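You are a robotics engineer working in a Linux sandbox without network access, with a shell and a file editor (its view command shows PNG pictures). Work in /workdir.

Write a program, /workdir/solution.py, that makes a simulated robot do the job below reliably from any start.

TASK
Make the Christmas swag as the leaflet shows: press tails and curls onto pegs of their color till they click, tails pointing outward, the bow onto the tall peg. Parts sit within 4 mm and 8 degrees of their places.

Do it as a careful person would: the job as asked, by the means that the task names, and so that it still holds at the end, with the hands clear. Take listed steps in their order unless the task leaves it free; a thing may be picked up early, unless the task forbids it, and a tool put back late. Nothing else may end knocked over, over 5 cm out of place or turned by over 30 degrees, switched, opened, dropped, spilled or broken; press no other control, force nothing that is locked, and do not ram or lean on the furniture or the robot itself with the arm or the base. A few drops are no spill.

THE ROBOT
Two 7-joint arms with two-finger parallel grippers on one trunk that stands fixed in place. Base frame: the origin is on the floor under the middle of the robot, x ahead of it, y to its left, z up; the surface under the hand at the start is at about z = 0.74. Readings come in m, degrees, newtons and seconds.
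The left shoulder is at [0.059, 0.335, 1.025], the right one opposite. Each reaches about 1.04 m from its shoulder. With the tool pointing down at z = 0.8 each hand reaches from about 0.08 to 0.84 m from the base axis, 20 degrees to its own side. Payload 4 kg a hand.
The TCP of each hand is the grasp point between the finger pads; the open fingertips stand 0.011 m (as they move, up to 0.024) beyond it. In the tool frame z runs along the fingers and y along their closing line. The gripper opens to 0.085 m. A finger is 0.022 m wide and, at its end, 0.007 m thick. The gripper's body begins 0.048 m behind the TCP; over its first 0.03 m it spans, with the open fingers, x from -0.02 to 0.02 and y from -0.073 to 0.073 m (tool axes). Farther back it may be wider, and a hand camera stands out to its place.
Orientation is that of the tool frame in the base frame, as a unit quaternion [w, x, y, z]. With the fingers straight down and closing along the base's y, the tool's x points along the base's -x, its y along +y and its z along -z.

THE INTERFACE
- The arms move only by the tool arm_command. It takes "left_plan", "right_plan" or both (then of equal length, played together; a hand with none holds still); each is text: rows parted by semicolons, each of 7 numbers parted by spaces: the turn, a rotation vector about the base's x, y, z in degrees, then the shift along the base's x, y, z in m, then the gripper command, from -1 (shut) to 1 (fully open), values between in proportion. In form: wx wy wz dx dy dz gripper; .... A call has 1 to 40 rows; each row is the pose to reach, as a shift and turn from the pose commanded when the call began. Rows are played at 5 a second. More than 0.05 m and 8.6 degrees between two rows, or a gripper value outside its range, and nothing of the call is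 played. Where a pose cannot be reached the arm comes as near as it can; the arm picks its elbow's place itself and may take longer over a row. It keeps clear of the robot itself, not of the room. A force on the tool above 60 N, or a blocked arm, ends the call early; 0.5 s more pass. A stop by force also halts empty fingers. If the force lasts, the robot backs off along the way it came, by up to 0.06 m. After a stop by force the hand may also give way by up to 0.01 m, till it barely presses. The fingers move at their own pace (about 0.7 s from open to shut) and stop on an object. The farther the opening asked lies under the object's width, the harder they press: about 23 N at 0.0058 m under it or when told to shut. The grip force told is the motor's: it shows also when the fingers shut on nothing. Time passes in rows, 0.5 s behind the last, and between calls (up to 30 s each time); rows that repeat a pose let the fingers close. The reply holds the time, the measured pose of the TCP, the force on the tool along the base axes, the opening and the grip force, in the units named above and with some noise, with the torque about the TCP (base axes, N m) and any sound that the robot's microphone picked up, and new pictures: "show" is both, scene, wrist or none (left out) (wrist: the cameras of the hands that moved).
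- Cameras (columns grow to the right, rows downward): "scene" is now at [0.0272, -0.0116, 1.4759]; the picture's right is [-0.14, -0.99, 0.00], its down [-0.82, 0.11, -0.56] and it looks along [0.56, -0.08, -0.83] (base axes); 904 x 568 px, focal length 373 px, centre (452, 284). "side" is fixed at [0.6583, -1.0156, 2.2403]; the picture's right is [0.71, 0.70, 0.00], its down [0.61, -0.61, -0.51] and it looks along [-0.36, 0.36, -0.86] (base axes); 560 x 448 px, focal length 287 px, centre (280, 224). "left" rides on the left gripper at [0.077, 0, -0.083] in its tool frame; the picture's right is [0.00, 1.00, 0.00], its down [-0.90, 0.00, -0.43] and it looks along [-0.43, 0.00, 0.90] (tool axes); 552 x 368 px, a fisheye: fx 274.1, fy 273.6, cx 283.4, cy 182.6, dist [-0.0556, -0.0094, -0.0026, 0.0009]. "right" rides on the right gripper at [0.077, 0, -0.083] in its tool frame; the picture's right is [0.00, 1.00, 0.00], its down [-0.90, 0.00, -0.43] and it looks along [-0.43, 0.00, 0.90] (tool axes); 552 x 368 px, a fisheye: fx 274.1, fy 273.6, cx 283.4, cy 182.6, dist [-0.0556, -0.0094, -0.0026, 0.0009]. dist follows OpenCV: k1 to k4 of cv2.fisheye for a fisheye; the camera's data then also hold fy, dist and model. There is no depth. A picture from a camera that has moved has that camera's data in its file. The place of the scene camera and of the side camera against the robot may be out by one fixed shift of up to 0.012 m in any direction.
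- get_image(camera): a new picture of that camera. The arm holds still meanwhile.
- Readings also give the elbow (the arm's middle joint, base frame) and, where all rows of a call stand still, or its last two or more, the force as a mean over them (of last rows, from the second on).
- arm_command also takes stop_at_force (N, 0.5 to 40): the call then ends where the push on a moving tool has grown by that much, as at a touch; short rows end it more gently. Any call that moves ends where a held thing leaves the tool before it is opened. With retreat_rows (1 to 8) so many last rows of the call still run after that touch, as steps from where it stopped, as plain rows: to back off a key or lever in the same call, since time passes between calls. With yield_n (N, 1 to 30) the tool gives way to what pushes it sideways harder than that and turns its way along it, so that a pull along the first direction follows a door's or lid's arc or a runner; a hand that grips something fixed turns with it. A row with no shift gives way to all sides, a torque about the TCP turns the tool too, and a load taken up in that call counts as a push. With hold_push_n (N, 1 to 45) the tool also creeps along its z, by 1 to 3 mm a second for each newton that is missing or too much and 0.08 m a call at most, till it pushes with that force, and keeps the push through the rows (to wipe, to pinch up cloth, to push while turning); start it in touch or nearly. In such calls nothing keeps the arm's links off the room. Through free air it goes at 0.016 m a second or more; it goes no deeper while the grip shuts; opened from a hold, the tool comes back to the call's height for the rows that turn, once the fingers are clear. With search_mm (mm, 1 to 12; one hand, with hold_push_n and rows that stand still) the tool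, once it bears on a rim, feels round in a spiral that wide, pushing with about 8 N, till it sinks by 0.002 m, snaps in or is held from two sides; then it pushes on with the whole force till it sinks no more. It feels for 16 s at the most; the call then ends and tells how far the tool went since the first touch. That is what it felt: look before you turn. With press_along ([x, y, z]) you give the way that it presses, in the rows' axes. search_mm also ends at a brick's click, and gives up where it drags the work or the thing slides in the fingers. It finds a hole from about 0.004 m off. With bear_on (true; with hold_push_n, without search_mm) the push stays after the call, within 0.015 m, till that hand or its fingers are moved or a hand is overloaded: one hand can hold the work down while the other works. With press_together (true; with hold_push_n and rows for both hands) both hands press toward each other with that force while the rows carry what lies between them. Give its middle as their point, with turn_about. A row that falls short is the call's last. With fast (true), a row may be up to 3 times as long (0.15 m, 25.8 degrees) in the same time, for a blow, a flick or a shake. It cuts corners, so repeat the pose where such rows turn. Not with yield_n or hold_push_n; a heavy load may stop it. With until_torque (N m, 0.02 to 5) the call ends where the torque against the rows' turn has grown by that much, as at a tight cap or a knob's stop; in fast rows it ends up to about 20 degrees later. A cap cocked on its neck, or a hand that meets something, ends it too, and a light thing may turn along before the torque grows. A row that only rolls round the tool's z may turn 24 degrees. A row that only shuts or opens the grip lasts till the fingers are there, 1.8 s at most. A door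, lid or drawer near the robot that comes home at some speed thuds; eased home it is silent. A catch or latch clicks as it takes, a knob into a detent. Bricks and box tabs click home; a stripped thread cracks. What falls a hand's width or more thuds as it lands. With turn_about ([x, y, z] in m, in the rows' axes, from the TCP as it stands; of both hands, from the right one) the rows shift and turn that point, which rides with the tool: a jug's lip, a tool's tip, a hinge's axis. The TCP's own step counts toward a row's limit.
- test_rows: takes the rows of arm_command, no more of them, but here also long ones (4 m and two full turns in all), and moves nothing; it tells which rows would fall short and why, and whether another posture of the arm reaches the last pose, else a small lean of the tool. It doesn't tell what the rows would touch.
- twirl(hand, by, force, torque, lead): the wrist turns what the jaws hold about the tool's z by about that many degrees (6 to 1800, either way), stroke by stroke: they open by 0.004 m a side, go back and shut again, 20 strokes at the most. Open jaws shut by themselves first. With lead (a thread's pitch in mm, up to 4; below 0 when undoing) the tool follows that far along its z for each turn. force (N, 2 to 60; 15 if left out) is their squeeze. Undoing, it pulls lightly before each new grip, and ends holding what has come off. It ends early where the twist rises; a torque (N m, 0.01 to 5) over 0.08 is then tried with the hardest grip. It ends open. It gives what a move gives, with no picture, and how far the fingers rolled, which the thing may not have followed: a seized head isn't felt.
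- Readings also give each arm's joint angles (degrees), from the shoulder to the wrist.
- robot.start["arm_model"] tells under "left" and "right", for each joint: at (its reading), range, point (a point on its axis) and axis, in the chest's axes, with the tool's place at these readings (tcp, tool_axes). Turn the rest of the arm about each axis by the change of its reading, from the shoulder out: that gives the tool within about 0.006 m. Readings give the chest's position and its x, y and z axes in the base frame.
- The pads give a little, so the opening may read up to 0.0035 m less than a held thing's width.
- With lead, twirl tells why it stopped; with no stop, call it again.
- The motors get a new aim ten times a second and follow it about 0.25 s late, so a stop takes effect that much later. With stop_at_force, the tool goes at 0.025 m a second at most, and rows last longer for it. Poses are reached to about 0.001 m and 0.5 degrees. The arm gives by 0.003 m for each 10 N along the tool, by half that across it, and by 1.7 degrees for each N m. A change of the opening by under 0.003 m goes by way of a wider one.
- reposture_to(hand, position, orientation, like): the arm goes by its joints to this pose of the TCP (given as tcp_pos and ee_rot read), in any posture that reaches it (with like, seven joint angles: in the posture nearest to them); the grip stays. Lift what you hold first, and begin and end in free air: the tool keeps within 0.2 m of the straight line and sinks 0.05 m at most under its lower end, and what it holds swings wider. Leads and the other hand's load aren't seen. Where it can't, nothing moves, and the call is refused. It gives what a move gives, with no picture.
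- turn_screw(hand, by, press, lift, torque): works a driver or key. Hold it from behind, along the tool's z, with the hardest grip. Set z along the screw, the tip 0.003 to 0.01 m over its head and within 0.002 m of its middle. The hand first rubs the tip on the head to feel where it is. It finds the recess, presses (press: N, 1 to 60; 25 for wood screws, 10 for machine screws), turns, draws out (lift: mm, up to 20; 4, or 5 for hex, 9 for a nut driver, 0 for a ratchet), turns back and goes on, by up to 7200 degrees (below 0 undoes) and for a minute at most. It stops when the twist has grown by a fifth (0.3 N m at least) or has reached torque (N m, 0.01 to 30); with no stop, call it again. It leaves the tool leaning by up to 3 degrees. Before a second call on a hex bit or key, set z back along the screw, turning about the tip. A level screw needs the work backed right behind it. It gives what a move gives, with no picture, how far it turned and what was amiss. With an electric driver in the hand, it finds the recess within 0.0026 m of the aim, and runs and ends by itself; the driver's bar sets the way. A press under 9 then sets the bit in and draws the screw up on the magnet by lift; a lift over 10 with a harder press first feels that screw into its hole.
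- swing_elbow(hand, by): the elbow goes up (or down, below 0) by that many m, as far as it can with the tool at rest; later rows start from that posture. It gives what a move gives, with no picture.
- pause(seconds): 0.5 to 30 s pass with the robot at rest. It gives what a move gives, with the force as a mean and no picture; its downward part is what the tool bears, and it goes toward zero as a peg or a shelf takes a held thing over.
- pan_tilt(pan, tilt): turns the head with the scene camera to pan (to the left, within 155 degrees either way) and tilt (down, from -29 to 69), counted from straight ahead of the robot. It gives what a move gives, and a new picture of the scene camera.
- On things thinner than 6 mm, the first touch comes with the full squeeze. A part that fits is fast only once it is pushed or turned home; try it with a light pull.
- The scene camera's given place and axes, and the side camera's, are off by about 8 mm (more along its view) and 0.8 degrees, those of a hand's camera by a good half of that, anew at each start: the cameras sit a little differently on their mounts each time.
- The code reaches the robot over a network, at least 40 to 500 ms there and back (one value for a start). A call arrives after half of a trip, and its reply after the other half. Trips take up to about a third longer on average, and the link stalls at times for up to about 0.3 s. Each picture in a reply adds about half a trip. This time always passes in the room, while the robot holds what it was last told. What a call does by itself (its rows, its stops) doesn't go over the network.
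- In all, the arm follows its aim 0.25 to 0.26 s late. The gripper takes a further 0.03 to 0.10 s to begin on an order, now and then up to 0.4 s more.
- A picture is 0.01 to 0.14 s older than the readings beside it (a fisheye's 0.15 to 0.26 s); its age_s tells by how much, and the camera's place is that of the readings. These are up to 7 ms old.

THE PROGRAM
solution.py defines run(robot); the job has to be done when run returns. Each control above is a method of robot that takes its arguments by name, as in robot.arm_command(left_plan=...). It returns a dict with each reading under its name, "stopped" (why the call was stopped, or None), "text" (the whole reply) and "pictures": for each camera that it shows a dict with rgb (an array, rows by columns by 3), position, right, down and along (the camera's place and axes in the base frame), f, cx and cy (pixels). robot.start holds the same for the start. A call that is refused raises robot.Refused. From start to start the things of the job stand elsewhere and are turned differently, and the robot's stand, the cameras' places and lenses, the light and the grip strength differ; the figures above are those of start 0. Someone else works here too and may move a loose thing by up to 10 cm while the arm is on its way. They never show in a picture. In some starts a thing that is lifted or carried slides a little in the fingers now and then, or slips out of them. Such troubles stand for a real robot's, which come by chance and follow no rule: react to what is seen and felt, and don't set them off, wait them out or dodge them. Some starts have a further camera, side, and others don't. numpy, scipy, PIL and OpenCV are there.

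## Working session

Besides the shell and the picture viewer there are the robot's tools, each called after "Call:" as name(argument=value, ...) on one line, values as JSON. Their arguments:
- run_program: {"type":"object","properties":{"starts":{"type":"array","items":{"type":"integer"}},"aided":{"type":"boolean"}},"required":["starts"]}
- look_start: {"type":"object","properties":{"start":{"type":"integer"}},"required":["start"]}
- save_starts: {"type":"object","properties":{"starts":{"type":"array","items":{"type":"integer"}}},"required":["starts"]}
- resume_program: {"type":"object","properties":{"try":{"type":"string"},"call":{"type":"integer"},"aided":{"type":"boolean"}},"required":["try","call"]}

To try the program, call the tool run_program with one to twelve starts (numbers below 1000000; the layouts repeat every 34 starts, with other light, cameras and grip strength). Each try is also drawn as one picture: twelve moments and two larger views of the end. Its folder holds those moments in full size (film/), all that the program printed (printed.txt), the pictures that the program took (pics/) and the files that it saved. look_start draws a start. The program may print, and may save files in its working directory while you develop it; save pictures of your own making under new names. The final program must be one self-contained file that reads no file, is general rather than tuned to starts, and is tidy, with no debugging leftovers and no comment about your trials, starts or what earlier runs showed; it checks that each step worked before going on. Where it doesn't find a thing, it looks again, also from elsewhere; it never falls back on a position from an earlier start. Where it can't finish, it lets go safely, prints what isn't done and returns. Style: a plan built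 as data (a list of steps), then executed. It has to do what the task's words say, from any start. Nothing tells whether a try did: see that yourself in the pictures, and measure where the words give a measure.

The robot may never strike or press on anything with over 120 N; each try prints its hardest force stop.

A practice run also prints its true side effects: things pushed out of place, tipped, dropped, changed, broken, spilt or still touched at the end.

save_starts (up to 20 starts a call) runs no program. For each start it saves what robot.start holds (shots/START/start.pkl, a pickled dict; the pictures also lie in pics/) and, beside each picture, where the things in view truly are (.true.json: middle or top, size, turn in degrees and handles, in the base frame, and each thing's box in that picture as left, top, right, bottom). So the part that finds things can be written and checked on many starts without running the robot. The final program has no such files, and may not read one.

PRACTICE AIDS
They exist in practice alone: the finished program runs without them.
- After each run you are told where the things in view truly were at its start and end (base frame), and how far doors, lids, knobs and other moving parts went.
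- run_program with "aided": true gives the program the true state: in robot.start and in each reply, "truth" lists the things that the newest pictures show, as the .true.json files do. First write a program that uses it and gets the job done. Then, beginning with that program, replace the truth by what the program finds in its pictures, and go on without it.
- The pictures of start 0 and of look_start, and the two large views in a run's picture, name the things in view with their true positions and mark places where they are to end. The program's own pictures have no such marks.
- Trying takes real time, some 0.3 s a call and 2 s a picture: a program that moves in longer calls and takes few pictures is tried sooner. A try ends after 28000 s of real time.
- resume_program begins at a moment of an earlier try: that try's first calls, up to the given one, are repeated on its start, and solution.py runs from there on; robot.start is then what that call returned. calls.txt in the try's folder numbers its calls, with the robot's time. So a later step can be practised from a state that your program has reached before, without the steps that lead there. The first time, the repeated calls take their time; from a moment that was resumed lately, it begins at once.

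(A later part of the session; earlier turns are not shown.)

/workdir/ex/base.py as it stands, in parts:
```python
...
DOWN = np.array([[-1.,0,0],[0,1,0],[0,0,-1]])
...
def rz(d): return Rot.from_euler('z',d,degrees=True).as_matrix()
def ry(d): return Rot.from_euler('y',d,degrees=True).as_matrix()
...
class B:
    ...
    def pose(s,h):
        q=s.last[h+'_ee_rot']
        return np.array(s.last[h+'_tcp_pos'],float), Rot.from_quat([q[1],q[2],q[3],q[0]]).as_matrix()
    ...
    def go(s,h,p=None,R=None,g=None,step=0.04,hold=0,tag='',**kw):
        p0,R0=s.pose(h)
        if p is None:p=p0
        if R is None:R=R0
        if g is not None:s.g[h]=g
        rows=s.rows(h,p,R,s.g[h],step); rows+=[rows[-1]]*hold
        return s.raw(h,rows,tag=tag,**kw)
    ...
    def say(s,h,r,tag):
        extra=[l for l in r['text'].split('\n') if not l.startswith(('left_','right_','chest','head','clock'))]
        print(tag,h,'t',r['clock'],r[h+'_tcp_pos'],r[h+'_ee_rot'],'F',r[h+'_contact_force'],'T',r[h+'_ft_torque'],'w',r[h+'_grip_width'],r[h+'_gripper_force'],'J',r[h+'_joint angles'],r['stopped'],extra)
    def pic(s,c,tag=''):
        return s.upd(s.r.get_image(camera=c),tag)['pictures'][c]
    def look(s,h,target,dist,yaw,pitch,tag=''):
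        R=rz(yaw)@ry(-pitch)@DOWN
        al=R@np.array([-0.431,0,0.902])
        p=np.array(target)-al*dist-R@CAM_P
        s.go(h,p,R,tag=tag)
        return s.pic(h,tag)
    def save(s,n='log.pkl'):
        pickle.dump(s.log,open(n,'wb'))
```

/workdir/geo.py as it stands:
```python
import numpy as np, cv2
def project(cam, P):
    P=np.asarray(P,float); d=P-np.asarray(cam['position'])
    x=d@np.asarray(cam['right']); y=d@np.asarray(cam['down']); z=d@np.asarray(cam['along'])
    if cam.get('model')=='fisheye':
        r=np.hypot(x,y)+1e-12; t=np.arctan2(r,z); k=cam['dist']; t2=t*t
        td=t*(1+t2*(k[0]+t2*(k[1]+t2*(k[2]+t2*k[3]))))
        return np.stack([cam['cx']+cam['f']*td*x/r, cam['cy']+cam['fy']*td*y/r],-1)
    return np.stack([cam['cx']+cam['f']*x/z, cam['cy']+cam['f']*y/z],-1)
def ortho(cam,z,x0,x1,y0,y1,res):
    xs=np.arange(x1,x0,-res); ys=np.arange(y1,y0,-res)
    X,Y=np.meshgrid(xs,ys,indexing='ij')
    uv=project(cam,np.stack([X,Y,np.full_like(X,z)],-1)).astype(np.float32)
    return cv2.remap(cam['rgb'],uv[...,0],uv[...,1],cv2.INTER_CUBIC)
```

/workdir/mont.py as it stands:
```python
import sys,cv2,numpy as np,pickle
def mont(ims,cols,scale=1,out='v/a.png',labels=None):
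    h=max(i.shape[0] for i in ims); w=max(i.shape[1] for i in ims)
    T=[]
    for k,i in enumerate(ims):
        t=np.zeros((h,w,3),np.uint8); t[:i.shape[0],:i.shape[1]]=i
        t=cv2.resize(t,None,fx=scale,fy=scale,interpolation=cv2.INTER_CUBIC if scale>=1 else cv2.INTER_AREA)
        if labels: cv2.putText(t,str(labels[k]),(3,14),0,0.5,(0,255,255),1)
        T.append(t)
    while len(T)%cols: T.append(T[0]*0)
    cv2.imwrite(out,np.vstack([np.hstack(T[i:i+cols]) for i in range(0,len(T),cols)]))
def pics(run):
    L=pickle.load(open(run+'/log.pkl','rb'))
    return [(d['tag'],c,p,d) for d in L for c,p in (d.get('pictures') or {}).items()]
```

View /workdir/v/a.png

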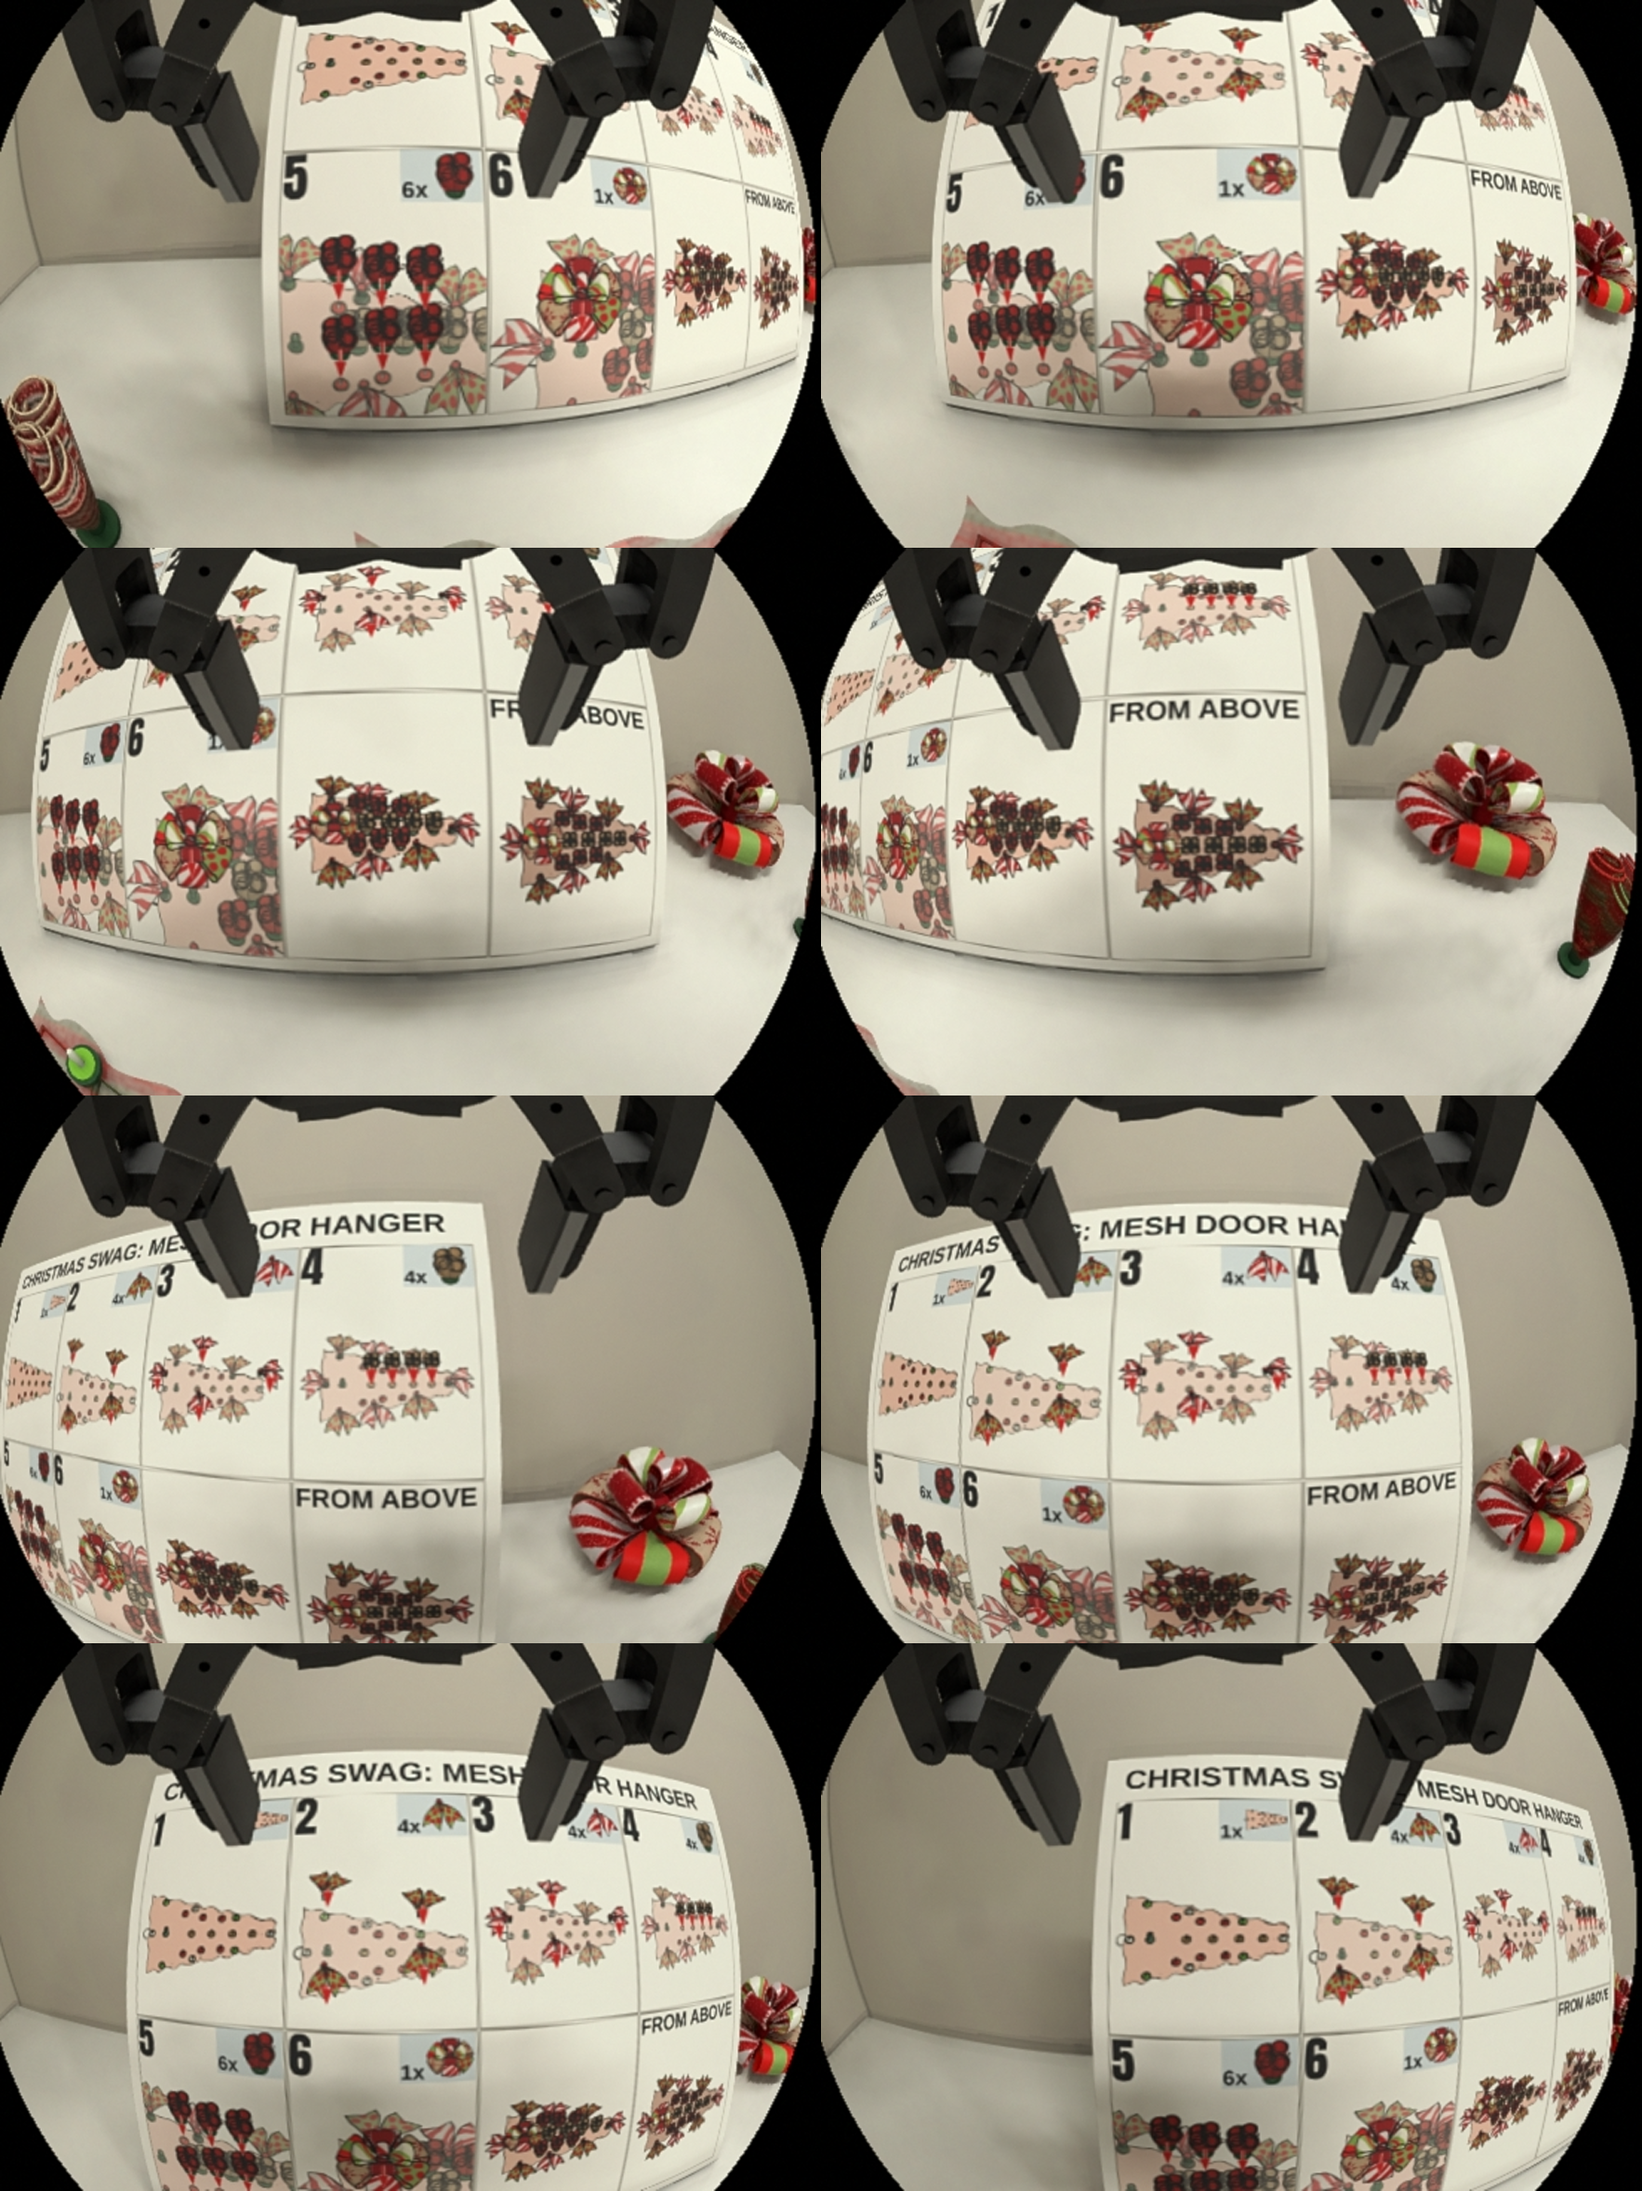

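View /workdir/v/b.png

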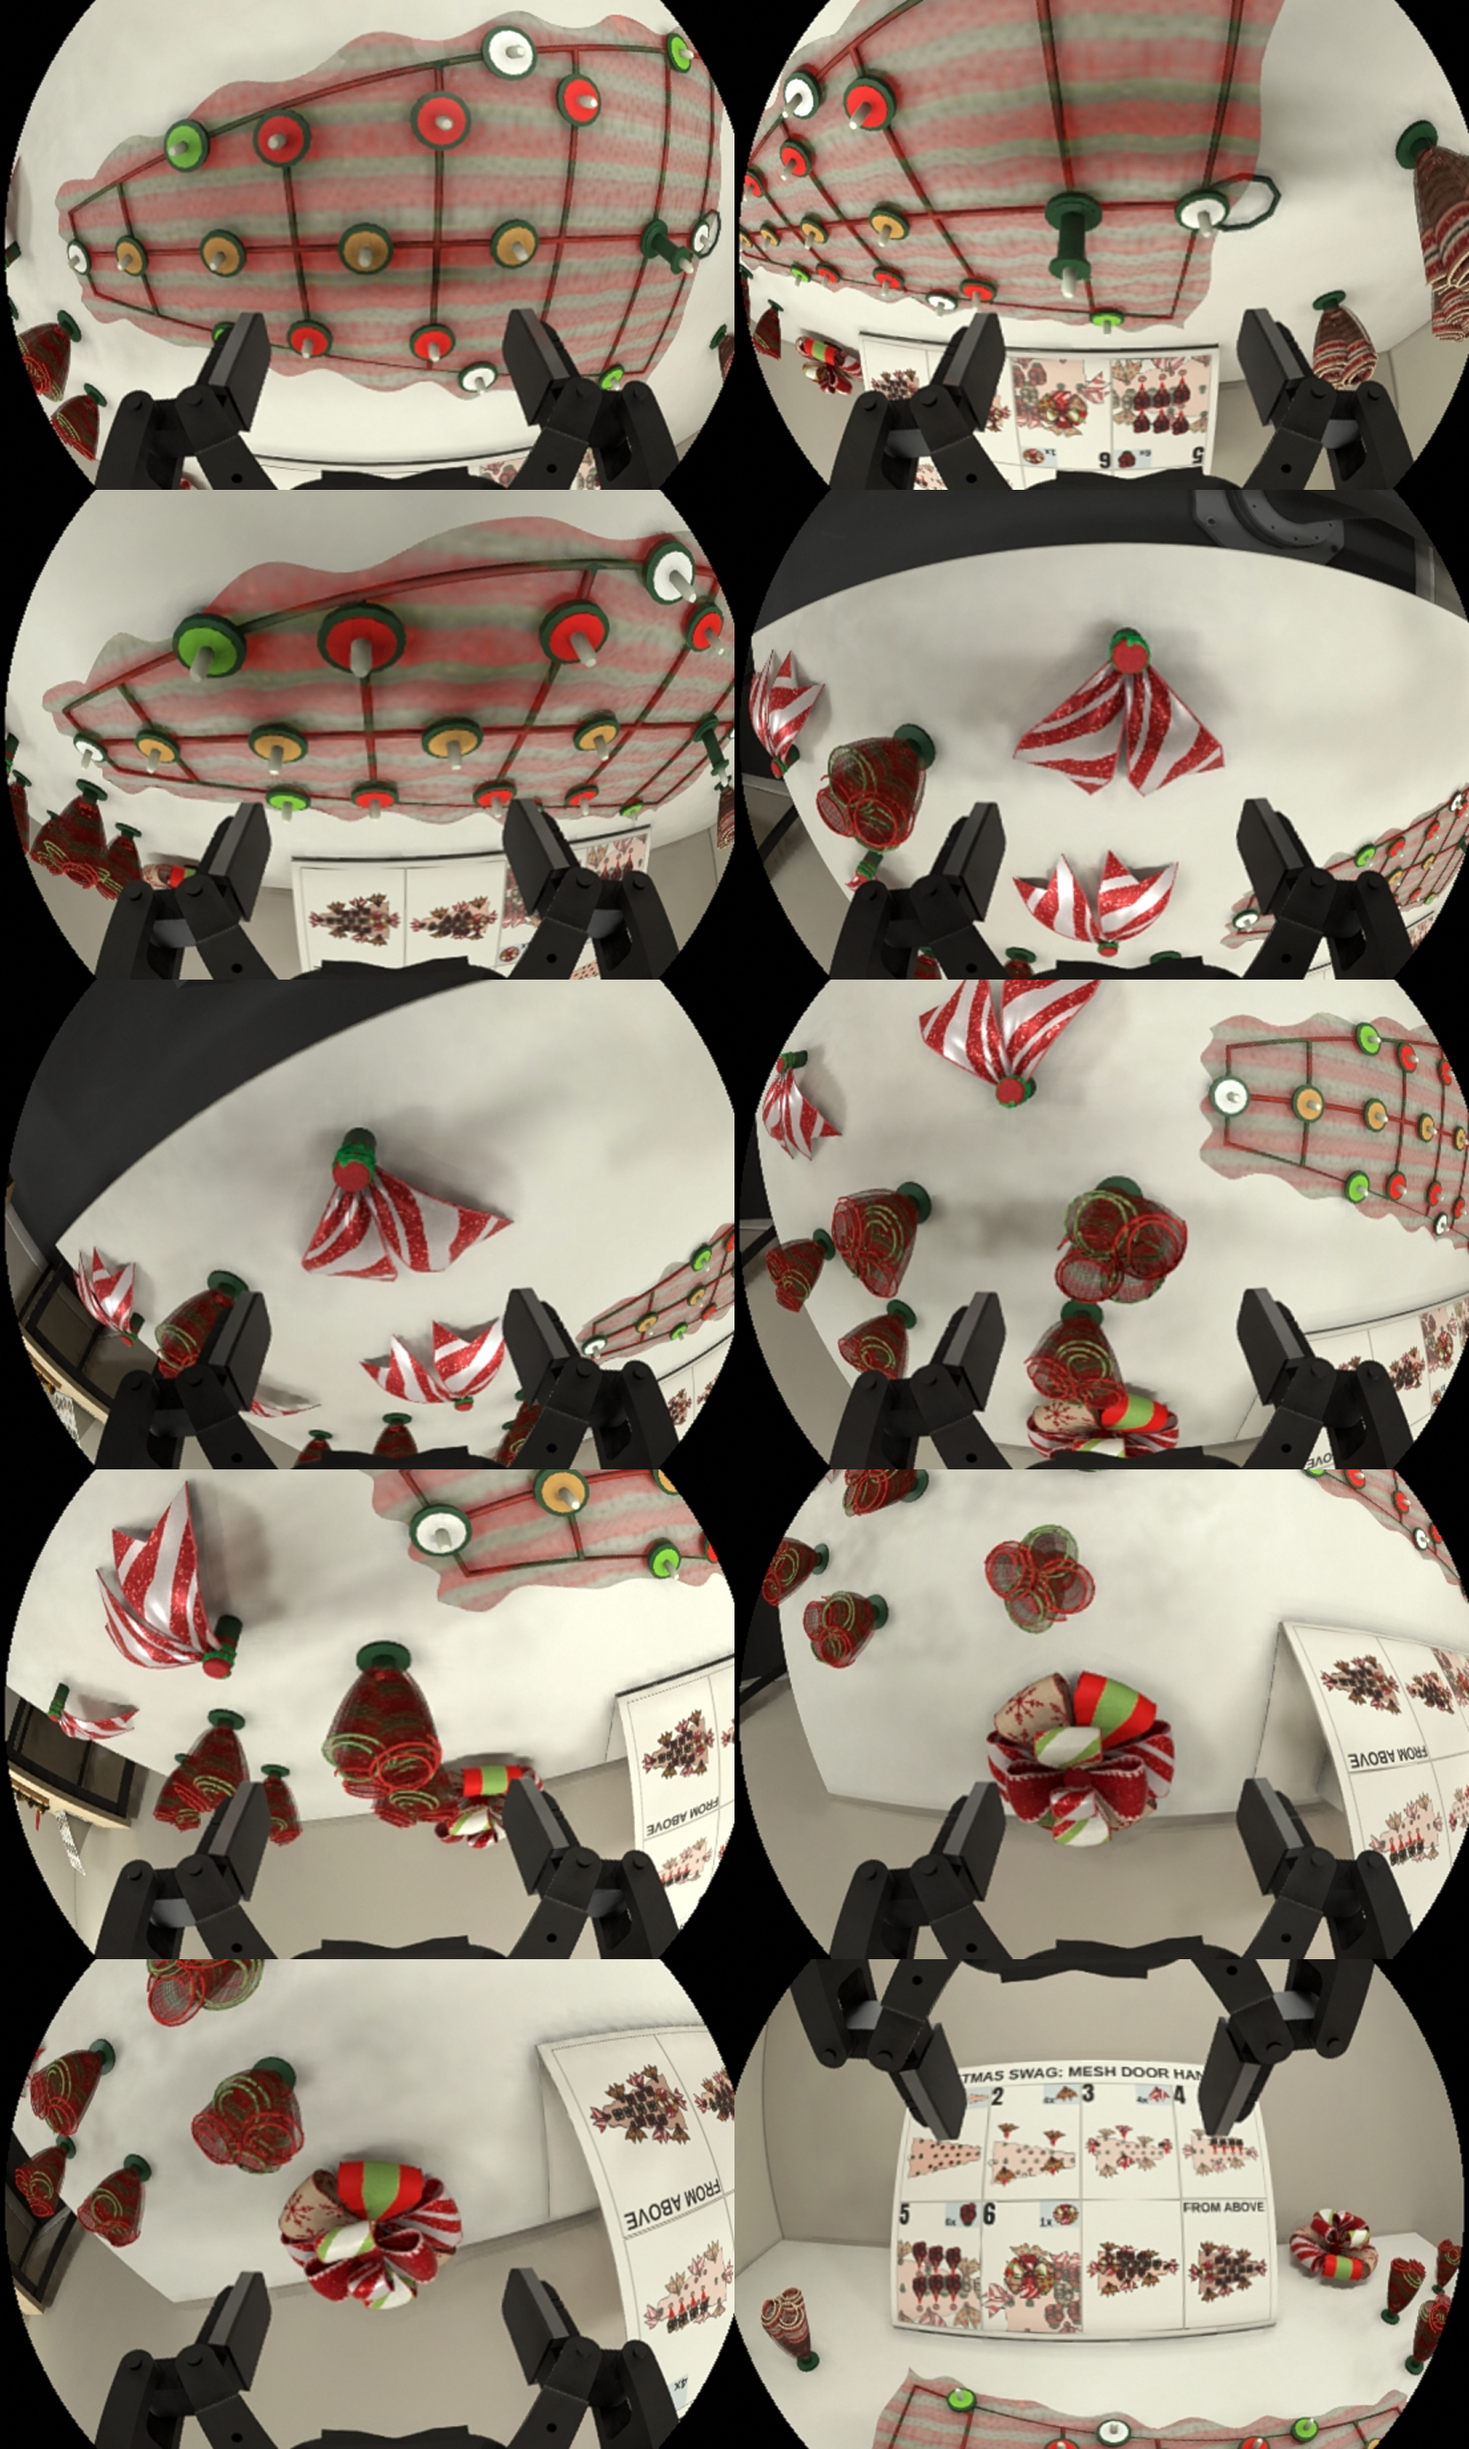

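```bash
cd /workdir; cat >> geo.py <<'E'
def rays(cam, uv):
    uv=np.asarray(uv,float)
    x=(uv[...,0]-cam['cx'])/cam['f']; y=(uv[...,1]-cam['cy'])/cam.get('fy',cam['f'])
    if cam.get('model')=='fisheye':
        td=np.hypot(x,y)+1e-12; t=td.copy(); k=cam['dist']
        for _ in range(12):
            t2=t*t; t=td/(1+t2*(k[0]+t2*(k[1]+t2*(k[2]+t2*k[3]))))
        s=np.sin(t)/td; x,y,z=x*s,y*s,np.cos(t)
    else: z=np.ones_like(x)
    d=x[...,None]*np.asarray(cam['right'])+y[...,None]*np.asarray(cam['down'])+z[...,None]*np.asarray(cam['along'])
    return d/np.linalg.norm(d,axis=-1,keepdims=True)
def onplane(cam,uv,z):
    d=rays(cam,uv); p=np.asarray(cam['position'])
    return p+d*((z-p[2])/d[...,2])[...,None]
def tri(cams,uvs):
    A=np.zeros((3,3));b=np.zeros(3)
    for c,uv in zip(cams,uvs):
        d=rays(c,uv); M=np.eye(3)-np.outer(d,d); A+=M; b+=M@np.asarray(c['position'])
    return np.linalg.solve(A,b)
E
python3 -c "
from mont import *
import geo
P=pics('runs/004_start0')
C=[p[2] for p in P]
sift=cv2.SIFT_create(contrastThreshold=0.02)
pts=[]
for a,b in [(2,3),(3,4),(4,5),(6,7),(7,8),(8,9)]:
    ka,da=sift.detectAndCompute(C[a]['rgb'],None);kb,db=sift.detectAndCompute(C[b]['rgb'],None)
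    for m,n in cv2.BFMatcher().knnMatch(da,db,k=2):
        if m.distance<0.7*n.distance:
            u=[ka[m.queryIdx].pt,kb[m.trainIdx].pt]
            X=geo.tri([C[a],C[b]],u)
            e=np.linalg.norm(geo.project(C[a],X)-u[0])
            if e<1.5 and 0.7<X[0]<0.95 and abs(X[1]+0.02)<0.2 and .76<X[2]<1.1: pts.append(X)
pts=np.array(pts);print(len(pts))
k=np.ones(len(pts),bool)
for _ in range(8):
    A=np.c_[np.ones(len(pts)),pts[:,1],pts[:,2]-0.74];c=np.linalg.lstsq(A[k],pts[k,0],rcond=None)[0];r=pts[:,0]-A@c;k=abs(r)<2*r[k].std()
print(c,r[k].std(),pts[k].min(0),pts[k].max(0))
o=np.array([c[0],0,0.74]);u=-np.array([c[1],1,0]);u/=np.linalg.norm(u);v=np.array([c[2],0,1]);v-=u*(u@v);v/=np.linalg.norm(v)
U,V=np.meshgrid(np.arange(0.10,0.25,0.00015),np.arange(0.12,0.02,-0.00015))
uv=geo.project(C[5],o+U[...,None]*u+V[...,None]*v).astype(np.float32)
cv2.imwrite('v/a.png',cv2.remap(C[5]['rgb'],uv[...,0],uv[...,1],cv2.INTER_CUBIC)[...,::-1])
print(o,u,v)
"
```

```text
1491
[ 0.73239543 -0.00357071  0.55214306] 0.0031596648441183425 [ 0.73807549 -0.21782483  0.76028036] [0.88167485 0.17834634 1.00234861]
[0.73239543 0.         0.74      ] [ 0.00357069 -0.99999363 -0.        ] [0.48335302 0.00172592 0.87542383]
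```

View /workdir/v/a.png

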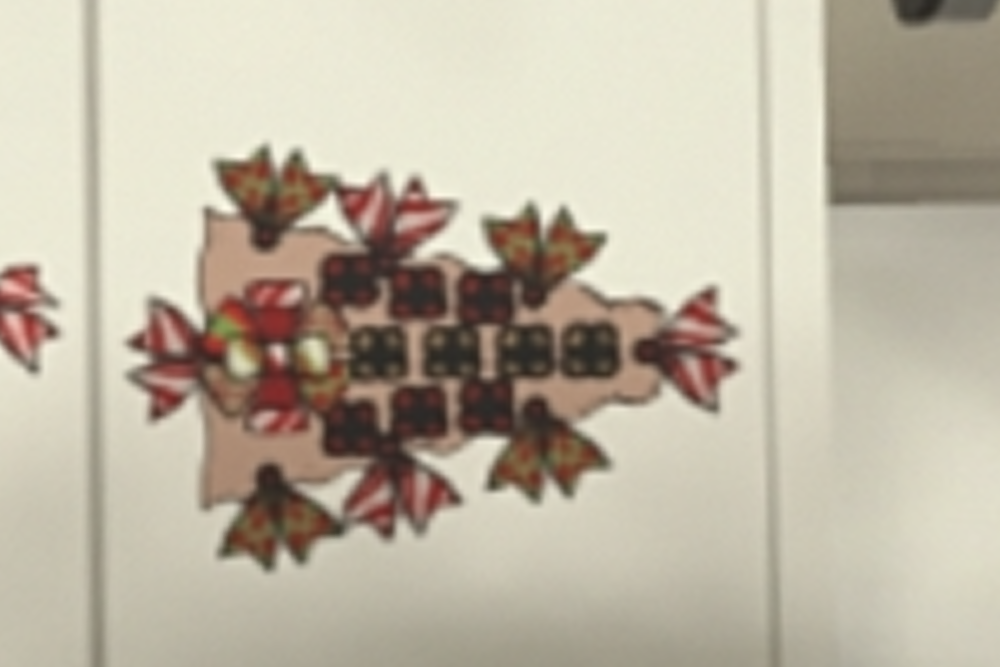

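```bash
cd /workdir; python3 - <<'E'
s=open('ex/base.py').read()
s=s.replace("""    def save(s""","""    def turn(s,h,p,y0,y1,tag=''):
        p0,R0=s.pose(h)
        n=int(np.ceil(abs(y1-y0)/120)) or 1
        for i in range(1,n+1):
            s.go(h,p0+(np.array(p)-p0)*i/n,rz(y0+(y1-y0)*i/n)@DOWN,hold=2,tag=tag)
    def save(s""")
s=s.replace("print(tag,h,'t'","print(tag,h,'E',r[h+'_elbow'],'t'")
open('ex/base.py','w').write(s)
E
cat > ex/e2.py <<'E'
def run(robot):
    b=B(robot)
    try:
        b.go('left',[0.40,0.38,1.05],DOWN)
        o=np.array([0.7324,0,0.74]);u=np.array([0.0036,-1,0]);v=np.array([0.4834,0.0017,0.8754])
        b.go('right',[0.65,-0.16,0.92],ry(-35)@DOWN)
        for U,V in ((0.165,0.066),(0.1652,0.0672),(0.1641,0.0655),(0.06,0.066),(-0.035,0.06)):
            b.look('right',o+U*u+V*v,0.132,0,36,'leaf')
        b.go('right',[0.6,-0.1,0.95],DOWN)
        y0=0
        for p,y in (([0.56,-0.16,0.87],0),([0.56,0.04,0.87],0),([0.52,-0.02,0.87],-90),([0.52,-0.22,0.87],-90),([0.48,-0.16,0.87],-180),([0.48,0.04,0.9],-180),([0.52,0.0,0.95],-270),([0.52,-0.08,1.0],-180)):
            b.turn('right',p,y0,y); y0=y; b.pic('right','cal')
        b.turn('right',[0.45,-0.4,1.0],-180,-90)
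        y0=0
        for p,y in (([0.56,0.04,0.87],0),([0.56,-0.16,0.87],0),([0.52,-0.1,0.87],90),([0.52,0.08,0.87],90),([0.48,0.04,0.87],180),([0.48,-0.14,0.9],180),([0.52,-0.1,0.95],270),([0.52,0.0,1.0],180)):
            b.turn('left',p,y0,y); y0=y; b.pic('left','cal')
        for p,y in (([0.4,0.37,0.88],180),([0.37,0.37,0.88],90),([0.40,0.37,0.88],0),([0.52,0.26,0.9],0),([0.45,0.3,0.9],90)):
            b.turn('left',p,y0,y); y0=y; b.pic('left','parts')
        b.pic('scene')
    finally:
        b.save()
E
cat ex/base.py ex/e2.py > solution.py
```

```text
(no output)
```

Call:
run_program(starts=[0], aided=true)

```text
start 0: the program ran to its end; ended at 78 s after 57 calls; force stops 0; side effects: none; picture: runs/005_start0/film.png
truly, at the start (base frame, m): wire tree frame middle [0.518, -0.076, 0.763], turned -89.0 degrees; dotted ribbon tails middle [0.33, 0.364, 0.757], turned -6.0 degrees; dotted ribbon tails middle [0.332, 0.509, 0.757], turned -93.0 degrees; dotted ribbon tails middle [0.475, 0.369, 0.757], turned -174.0 degrees; dotted ribbon tails middle [0.51, 0.524, 0.757], turned 71.0 degrees; striped ribbon tails middle [0.326, -0.424, 0.757], turned -4.0 degrees; striped ribbon tails middle [0.307, -0.703, 0.757], turned 168.0 degrees; striped ribbon tails middle [0.476, -0.442, 0.757], turned -171.0 degrees; striped ribbon tails middle [0.496, -0.653, 0.757], turned -9.0 degrees; jute curl bundle middle [0.459, 0.248, 0.779], turned -154.0 degrees; jute curl bundle middle [0.638, 0.279, 0.779], turned -62.0 degrees; jute curl bundle middle [0.576, 0.399, 0.779], turned 96.0 degrees; jute curl bundle middle [0.639, 0.518, 0.779], turned -8.0 degrees; red mesh curl bundle middle [0.595, -0.378, 0.779], turned -108.0 degrees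; red mesh curl bundle middle [0.594, -0.53, 0.779], turned -19.0 degrees; red mesh curl bundle middle [0.343, -0.559, 0.779], turned -136.0 degrees
truly, at the end (base frame, m): wire tree frame middle [0.518, -0.076, 0.763], turned -89.0 degrees; dotted ribbon tails middle [0.33, 0.364, 0.757], turned -6.0 degrees; dotted ribbon tails middle [0.332, 0.509, 0.757], turned -93.0 degrees; dotted ribbon tails middle [0.475, 0.369, 0.757], turned -174.0 degrees; dotted ribbon tails middle [0.51, 0.524, 0.757], turned 71.0 degrees; striped ribbon tails middle [0.326, -0.424, 0.757], turned -4.0 degrees; striped ribbon tails middle [0.307, -0.703, 0.757], turned 168.0 degrees; striped ribbon tails middle [0.476, -0.442, 0.757], turned -171.0 degrees; striped ribbon tails middle [0.496, -0.653, 0.757], turned -9.0 degrees; jute curl bundle middle [0.459, 0.248, 0.779], turned -154.0 degrees; jute curl bundle middle [0.638, 0.279, 0.779], turned -62.0 degrees; jute curl bundle middle [0.576, 0.399, 0.779], turned 96.0 degrees; jute curl bundle middle [0.639, 0.518, 0.779], turned -8.0 degrees; red mesh curl bundle middle [0.595, -0.378, 0.779], turned -108.0 degrees; red mesh curl bundle middle [0.594, -0.53, 0.779], turned -19.0 degrees; red mesh curl bundle middle [0.343, -0.559, 0.779], turned -136.0 degrees
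0.1 J [12.3, 41.8, -27.9, 84.6, 21.4, 58.8, 44.6] None ["left joints allow a turn about the tool's z of: [160.0, -280.0]"]
 left E [0.2849, 0.2062, 1.3583] t 52.9 [0.4802, 0.0402, 0.8696] [0.003, 1.0, -0.003, -0.001] F [0.9, -0.9, -0.1] T [-0.02, -0.01, -0.01] w 0.085 0.0 J [30.6, 37.3, -5.9, 88.1, 4.0, 54.6, -37.3] None ["left joints allow a turn about the tool's z of: [260.0, -190.0]"]
 left E [0.2878, 0.0967, 1.2897] t 55.0 [0.4799, -0.1403, 0.8996] [-0.001, 1.0, 0.003, 0.003] F [-0.6, -0.6, 0.7] T [0.01, 0.0, 0.0] w 0.085 0.1 J [46.6, 50.9, -4.2, 54.3, 3.8, 74.7, -50.6] None ["left joints allow a turn about the tool's z of: [250.0, -140.0]"]
 left E [0.2791, 0.0961, 1.2965] t 58.4 [0.5208, -0.0995, 0.9512] [0.002, 0.71, 0.705, -0.002] F [0.2, 0.0, -0.1] T [0.01, 0.02, -0.02] w 0.085 0.1 J [48.3, 49.0, 14.8, 48.9, -11.5, 82.9, -126.7] None ["left joints allow a turn about the tool's z of: [330.0, -60.0]"]
 left E [0.2742, 0.1913, 1.3596] t 61.9 [0.5201, 0.0002, 0.9999] [0.001, 1.0, 0.004, 0.002] F [0.6, 0.3, -0.2] T [-0.02, 0.0, 0.0] w 0.085 0.0 J [33.5, 37.4, -4.2, 62.0, 2.6, 80.5, -37.6] None ["left joints allow a turn about the tool's z of: [240.0, -160.0]"]
 left E [0.1926, 0.3506, 1.4252] t 65.2 [0.4001, 0.3703, 0.8798] [0.0, 1.0, -0.003, 0.001] F [0.3, -0.1, -1.0] T [-0.02, -0.03, 0.0] w 0.085 0.1 J [-6.8, 18.4, 0.4, 119.9, -0.3, 41.6, 7.6] None ["left joints allow a turn about the tool's z of: [250.0, -260.0]"]
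 left E [0.1682, 0.3873, 1.4275] t 68.6 [0.3696, 0.3689, 0.8798] [0.003, -0.707, 0.707, 0.0] F [-1.1, 0.0, -0.1] T [-0.02, 0.0, -0.02] w 0.085 0.0 J [-24.5, 16.6, -21.1, 124.6, 9.5, 40.0, 86.9] None ["left joints allow a turn about the tool's z of: [160.0, -360.0]"]
 left E [0.1854, 0.4479, 1.411] t 72.1 [0.4, 0.3704, 0.8798] [0.0, 0.0, 1.0, -0.001] F [-0.3, -1.2, 0.3] T [0.01, 0.01, 0.02] w 0.085 0.0 J [-40.3, 25.0, -43.9, 118.7, 24.2, 45.3, 161.6] None ["left joints allow a turn about the tool's z of: [70.0, -360.0]"]
 left E [0.292, 0.4114, 1.3678] t 74.2 [0.5202, 0.2605, 0.9002] [0.0, -0.001, 1.0, 0.0] F [0.5, -0.2, 0.4] T [-0.03, -0.01, 0.02] w 0.085 0.1 J [-17.4, 36.2, -40.9, 94.4, 26.6, 59.5, 148.1] None ["left joints allow a turn about the tool's z of: [60.0, -360.0]"]
 left E [0.2216, 0.3638, 1.4116] t 77.7 [0.4499, 0.2997, 0.8999] [-0.002, -0.707, 0.708, 0.001] F [0.3, 0.1, 0.2] T [0.02, 0.0, -0.01] w 0.085 0.0 J [-10.4, 23.2, -19.6, 108.9, 9.8, 49.7, 76.0] None ["left joints allow a turn about the tool's z of: [160.0, -330.0]"]
```

```bash
cd /workdir; python3 -c "
from mont import *
import geo
P=pics('runs/005_start0')
C=[p[2] for p in P]
o=np.array([0.7324,0,0.74]);u=np.array([0.0036,-1,0]);v=np.array([0.4834,0.0017,0.8754])
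def rect(c,U0,U1,V0,V1,res):
    U,V=np.meshgrid(np.arange(U0,U1,res),np.arange(V1,V0,-res))
    uv=geo.project(c,o+U[...,None]*u+V[...,None]*v).astype(np.float32)
    return cv2.remap(c['rgb'],uv[...,0],uv[...,1],cv2.INTER_LANCZOS4)[...,::-1]
a=rect(C[0],0.108,0.222,0.025,0.105,0.0001)
cv2.imwrite('v/leaf.png',a)
b=rect(C[4],-0.09,0.024,0.02,0.10,0.0001)
cv2.imwrite('v/a.png',np.vstack([a,b[:,:a.shape[1]]]))
"
```

```text
(no output)
```

View /workdir/v/a.png

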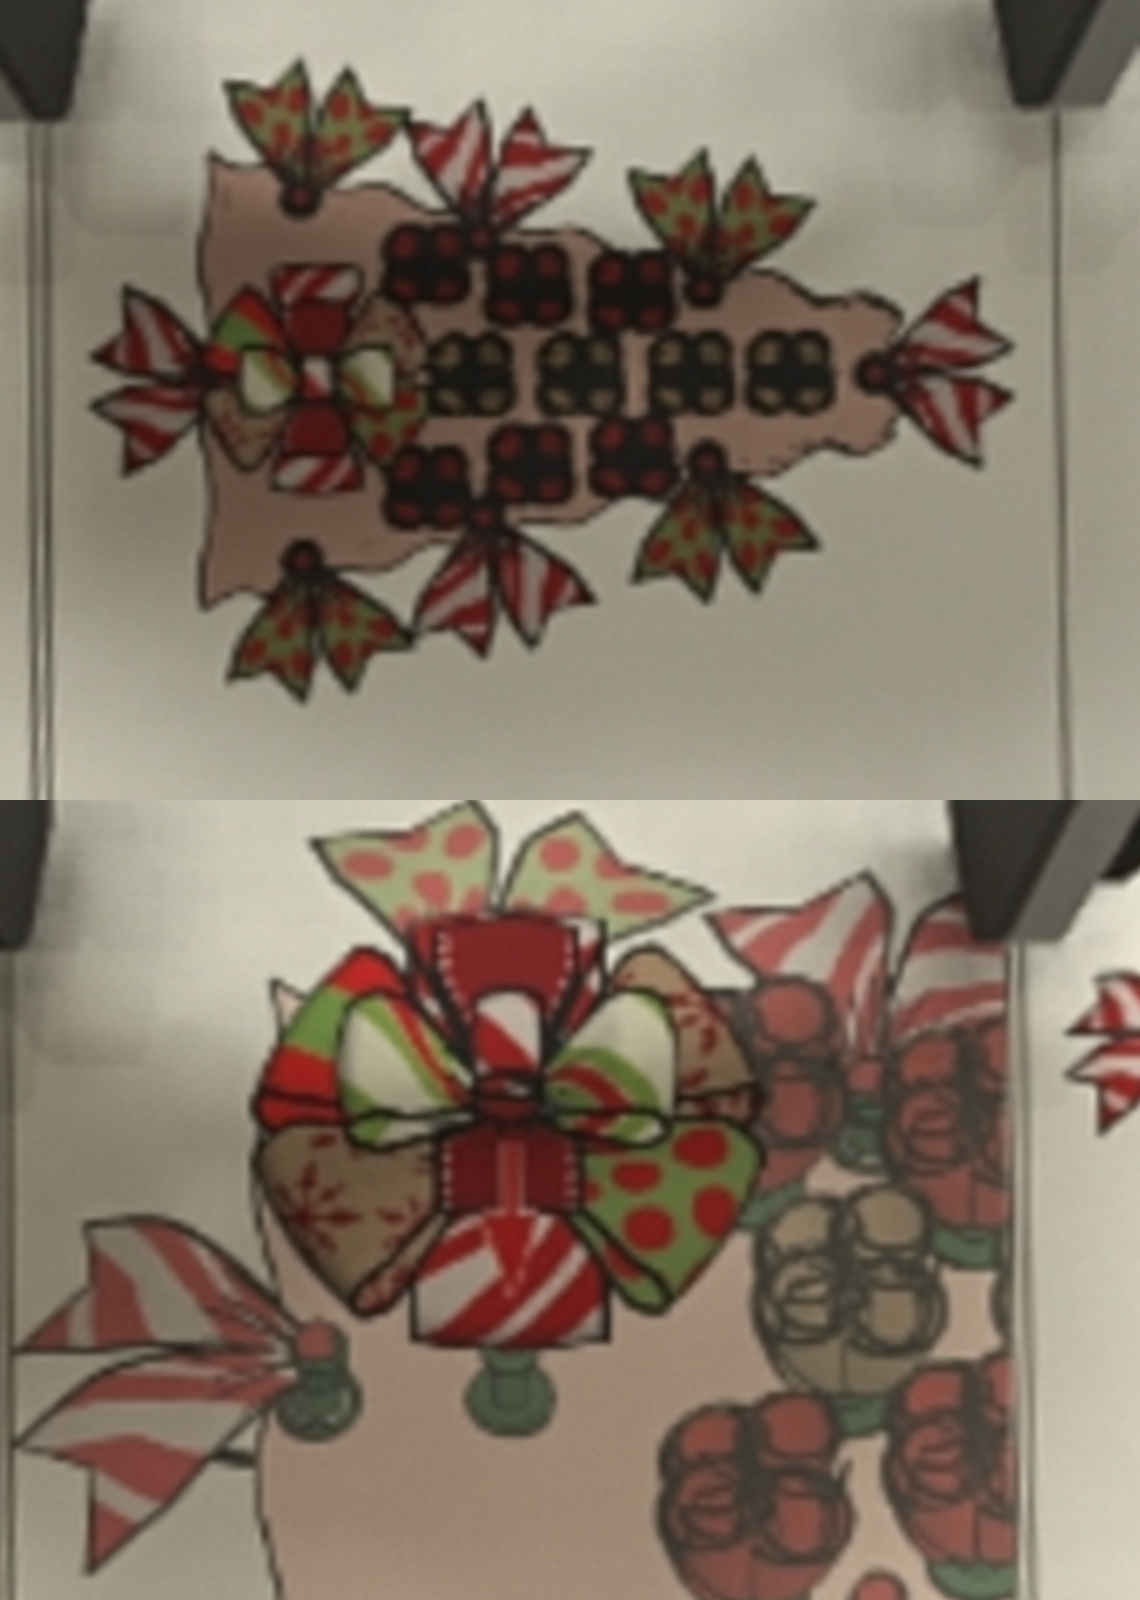

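```bash
cd /workdir
python3 -c "
from mont import *
import geo
P=pics('runs/005_start0')
C=[p[2] for p in P if p[0]=='cal']
a=geo.ortho(C[7],0.747,0.35,0.68,-0.34,0.2,0.0005)[...,::-1]
b=geo.ortho(C[0],0.747,0.42,0.56,-0.30,-0.03,0.00025)[...,::-1]
cv2.imwrite('v/a.png',np.vstack([a[:,:1080],b[:,:1080]]))
"
```

```text
(no output)
```

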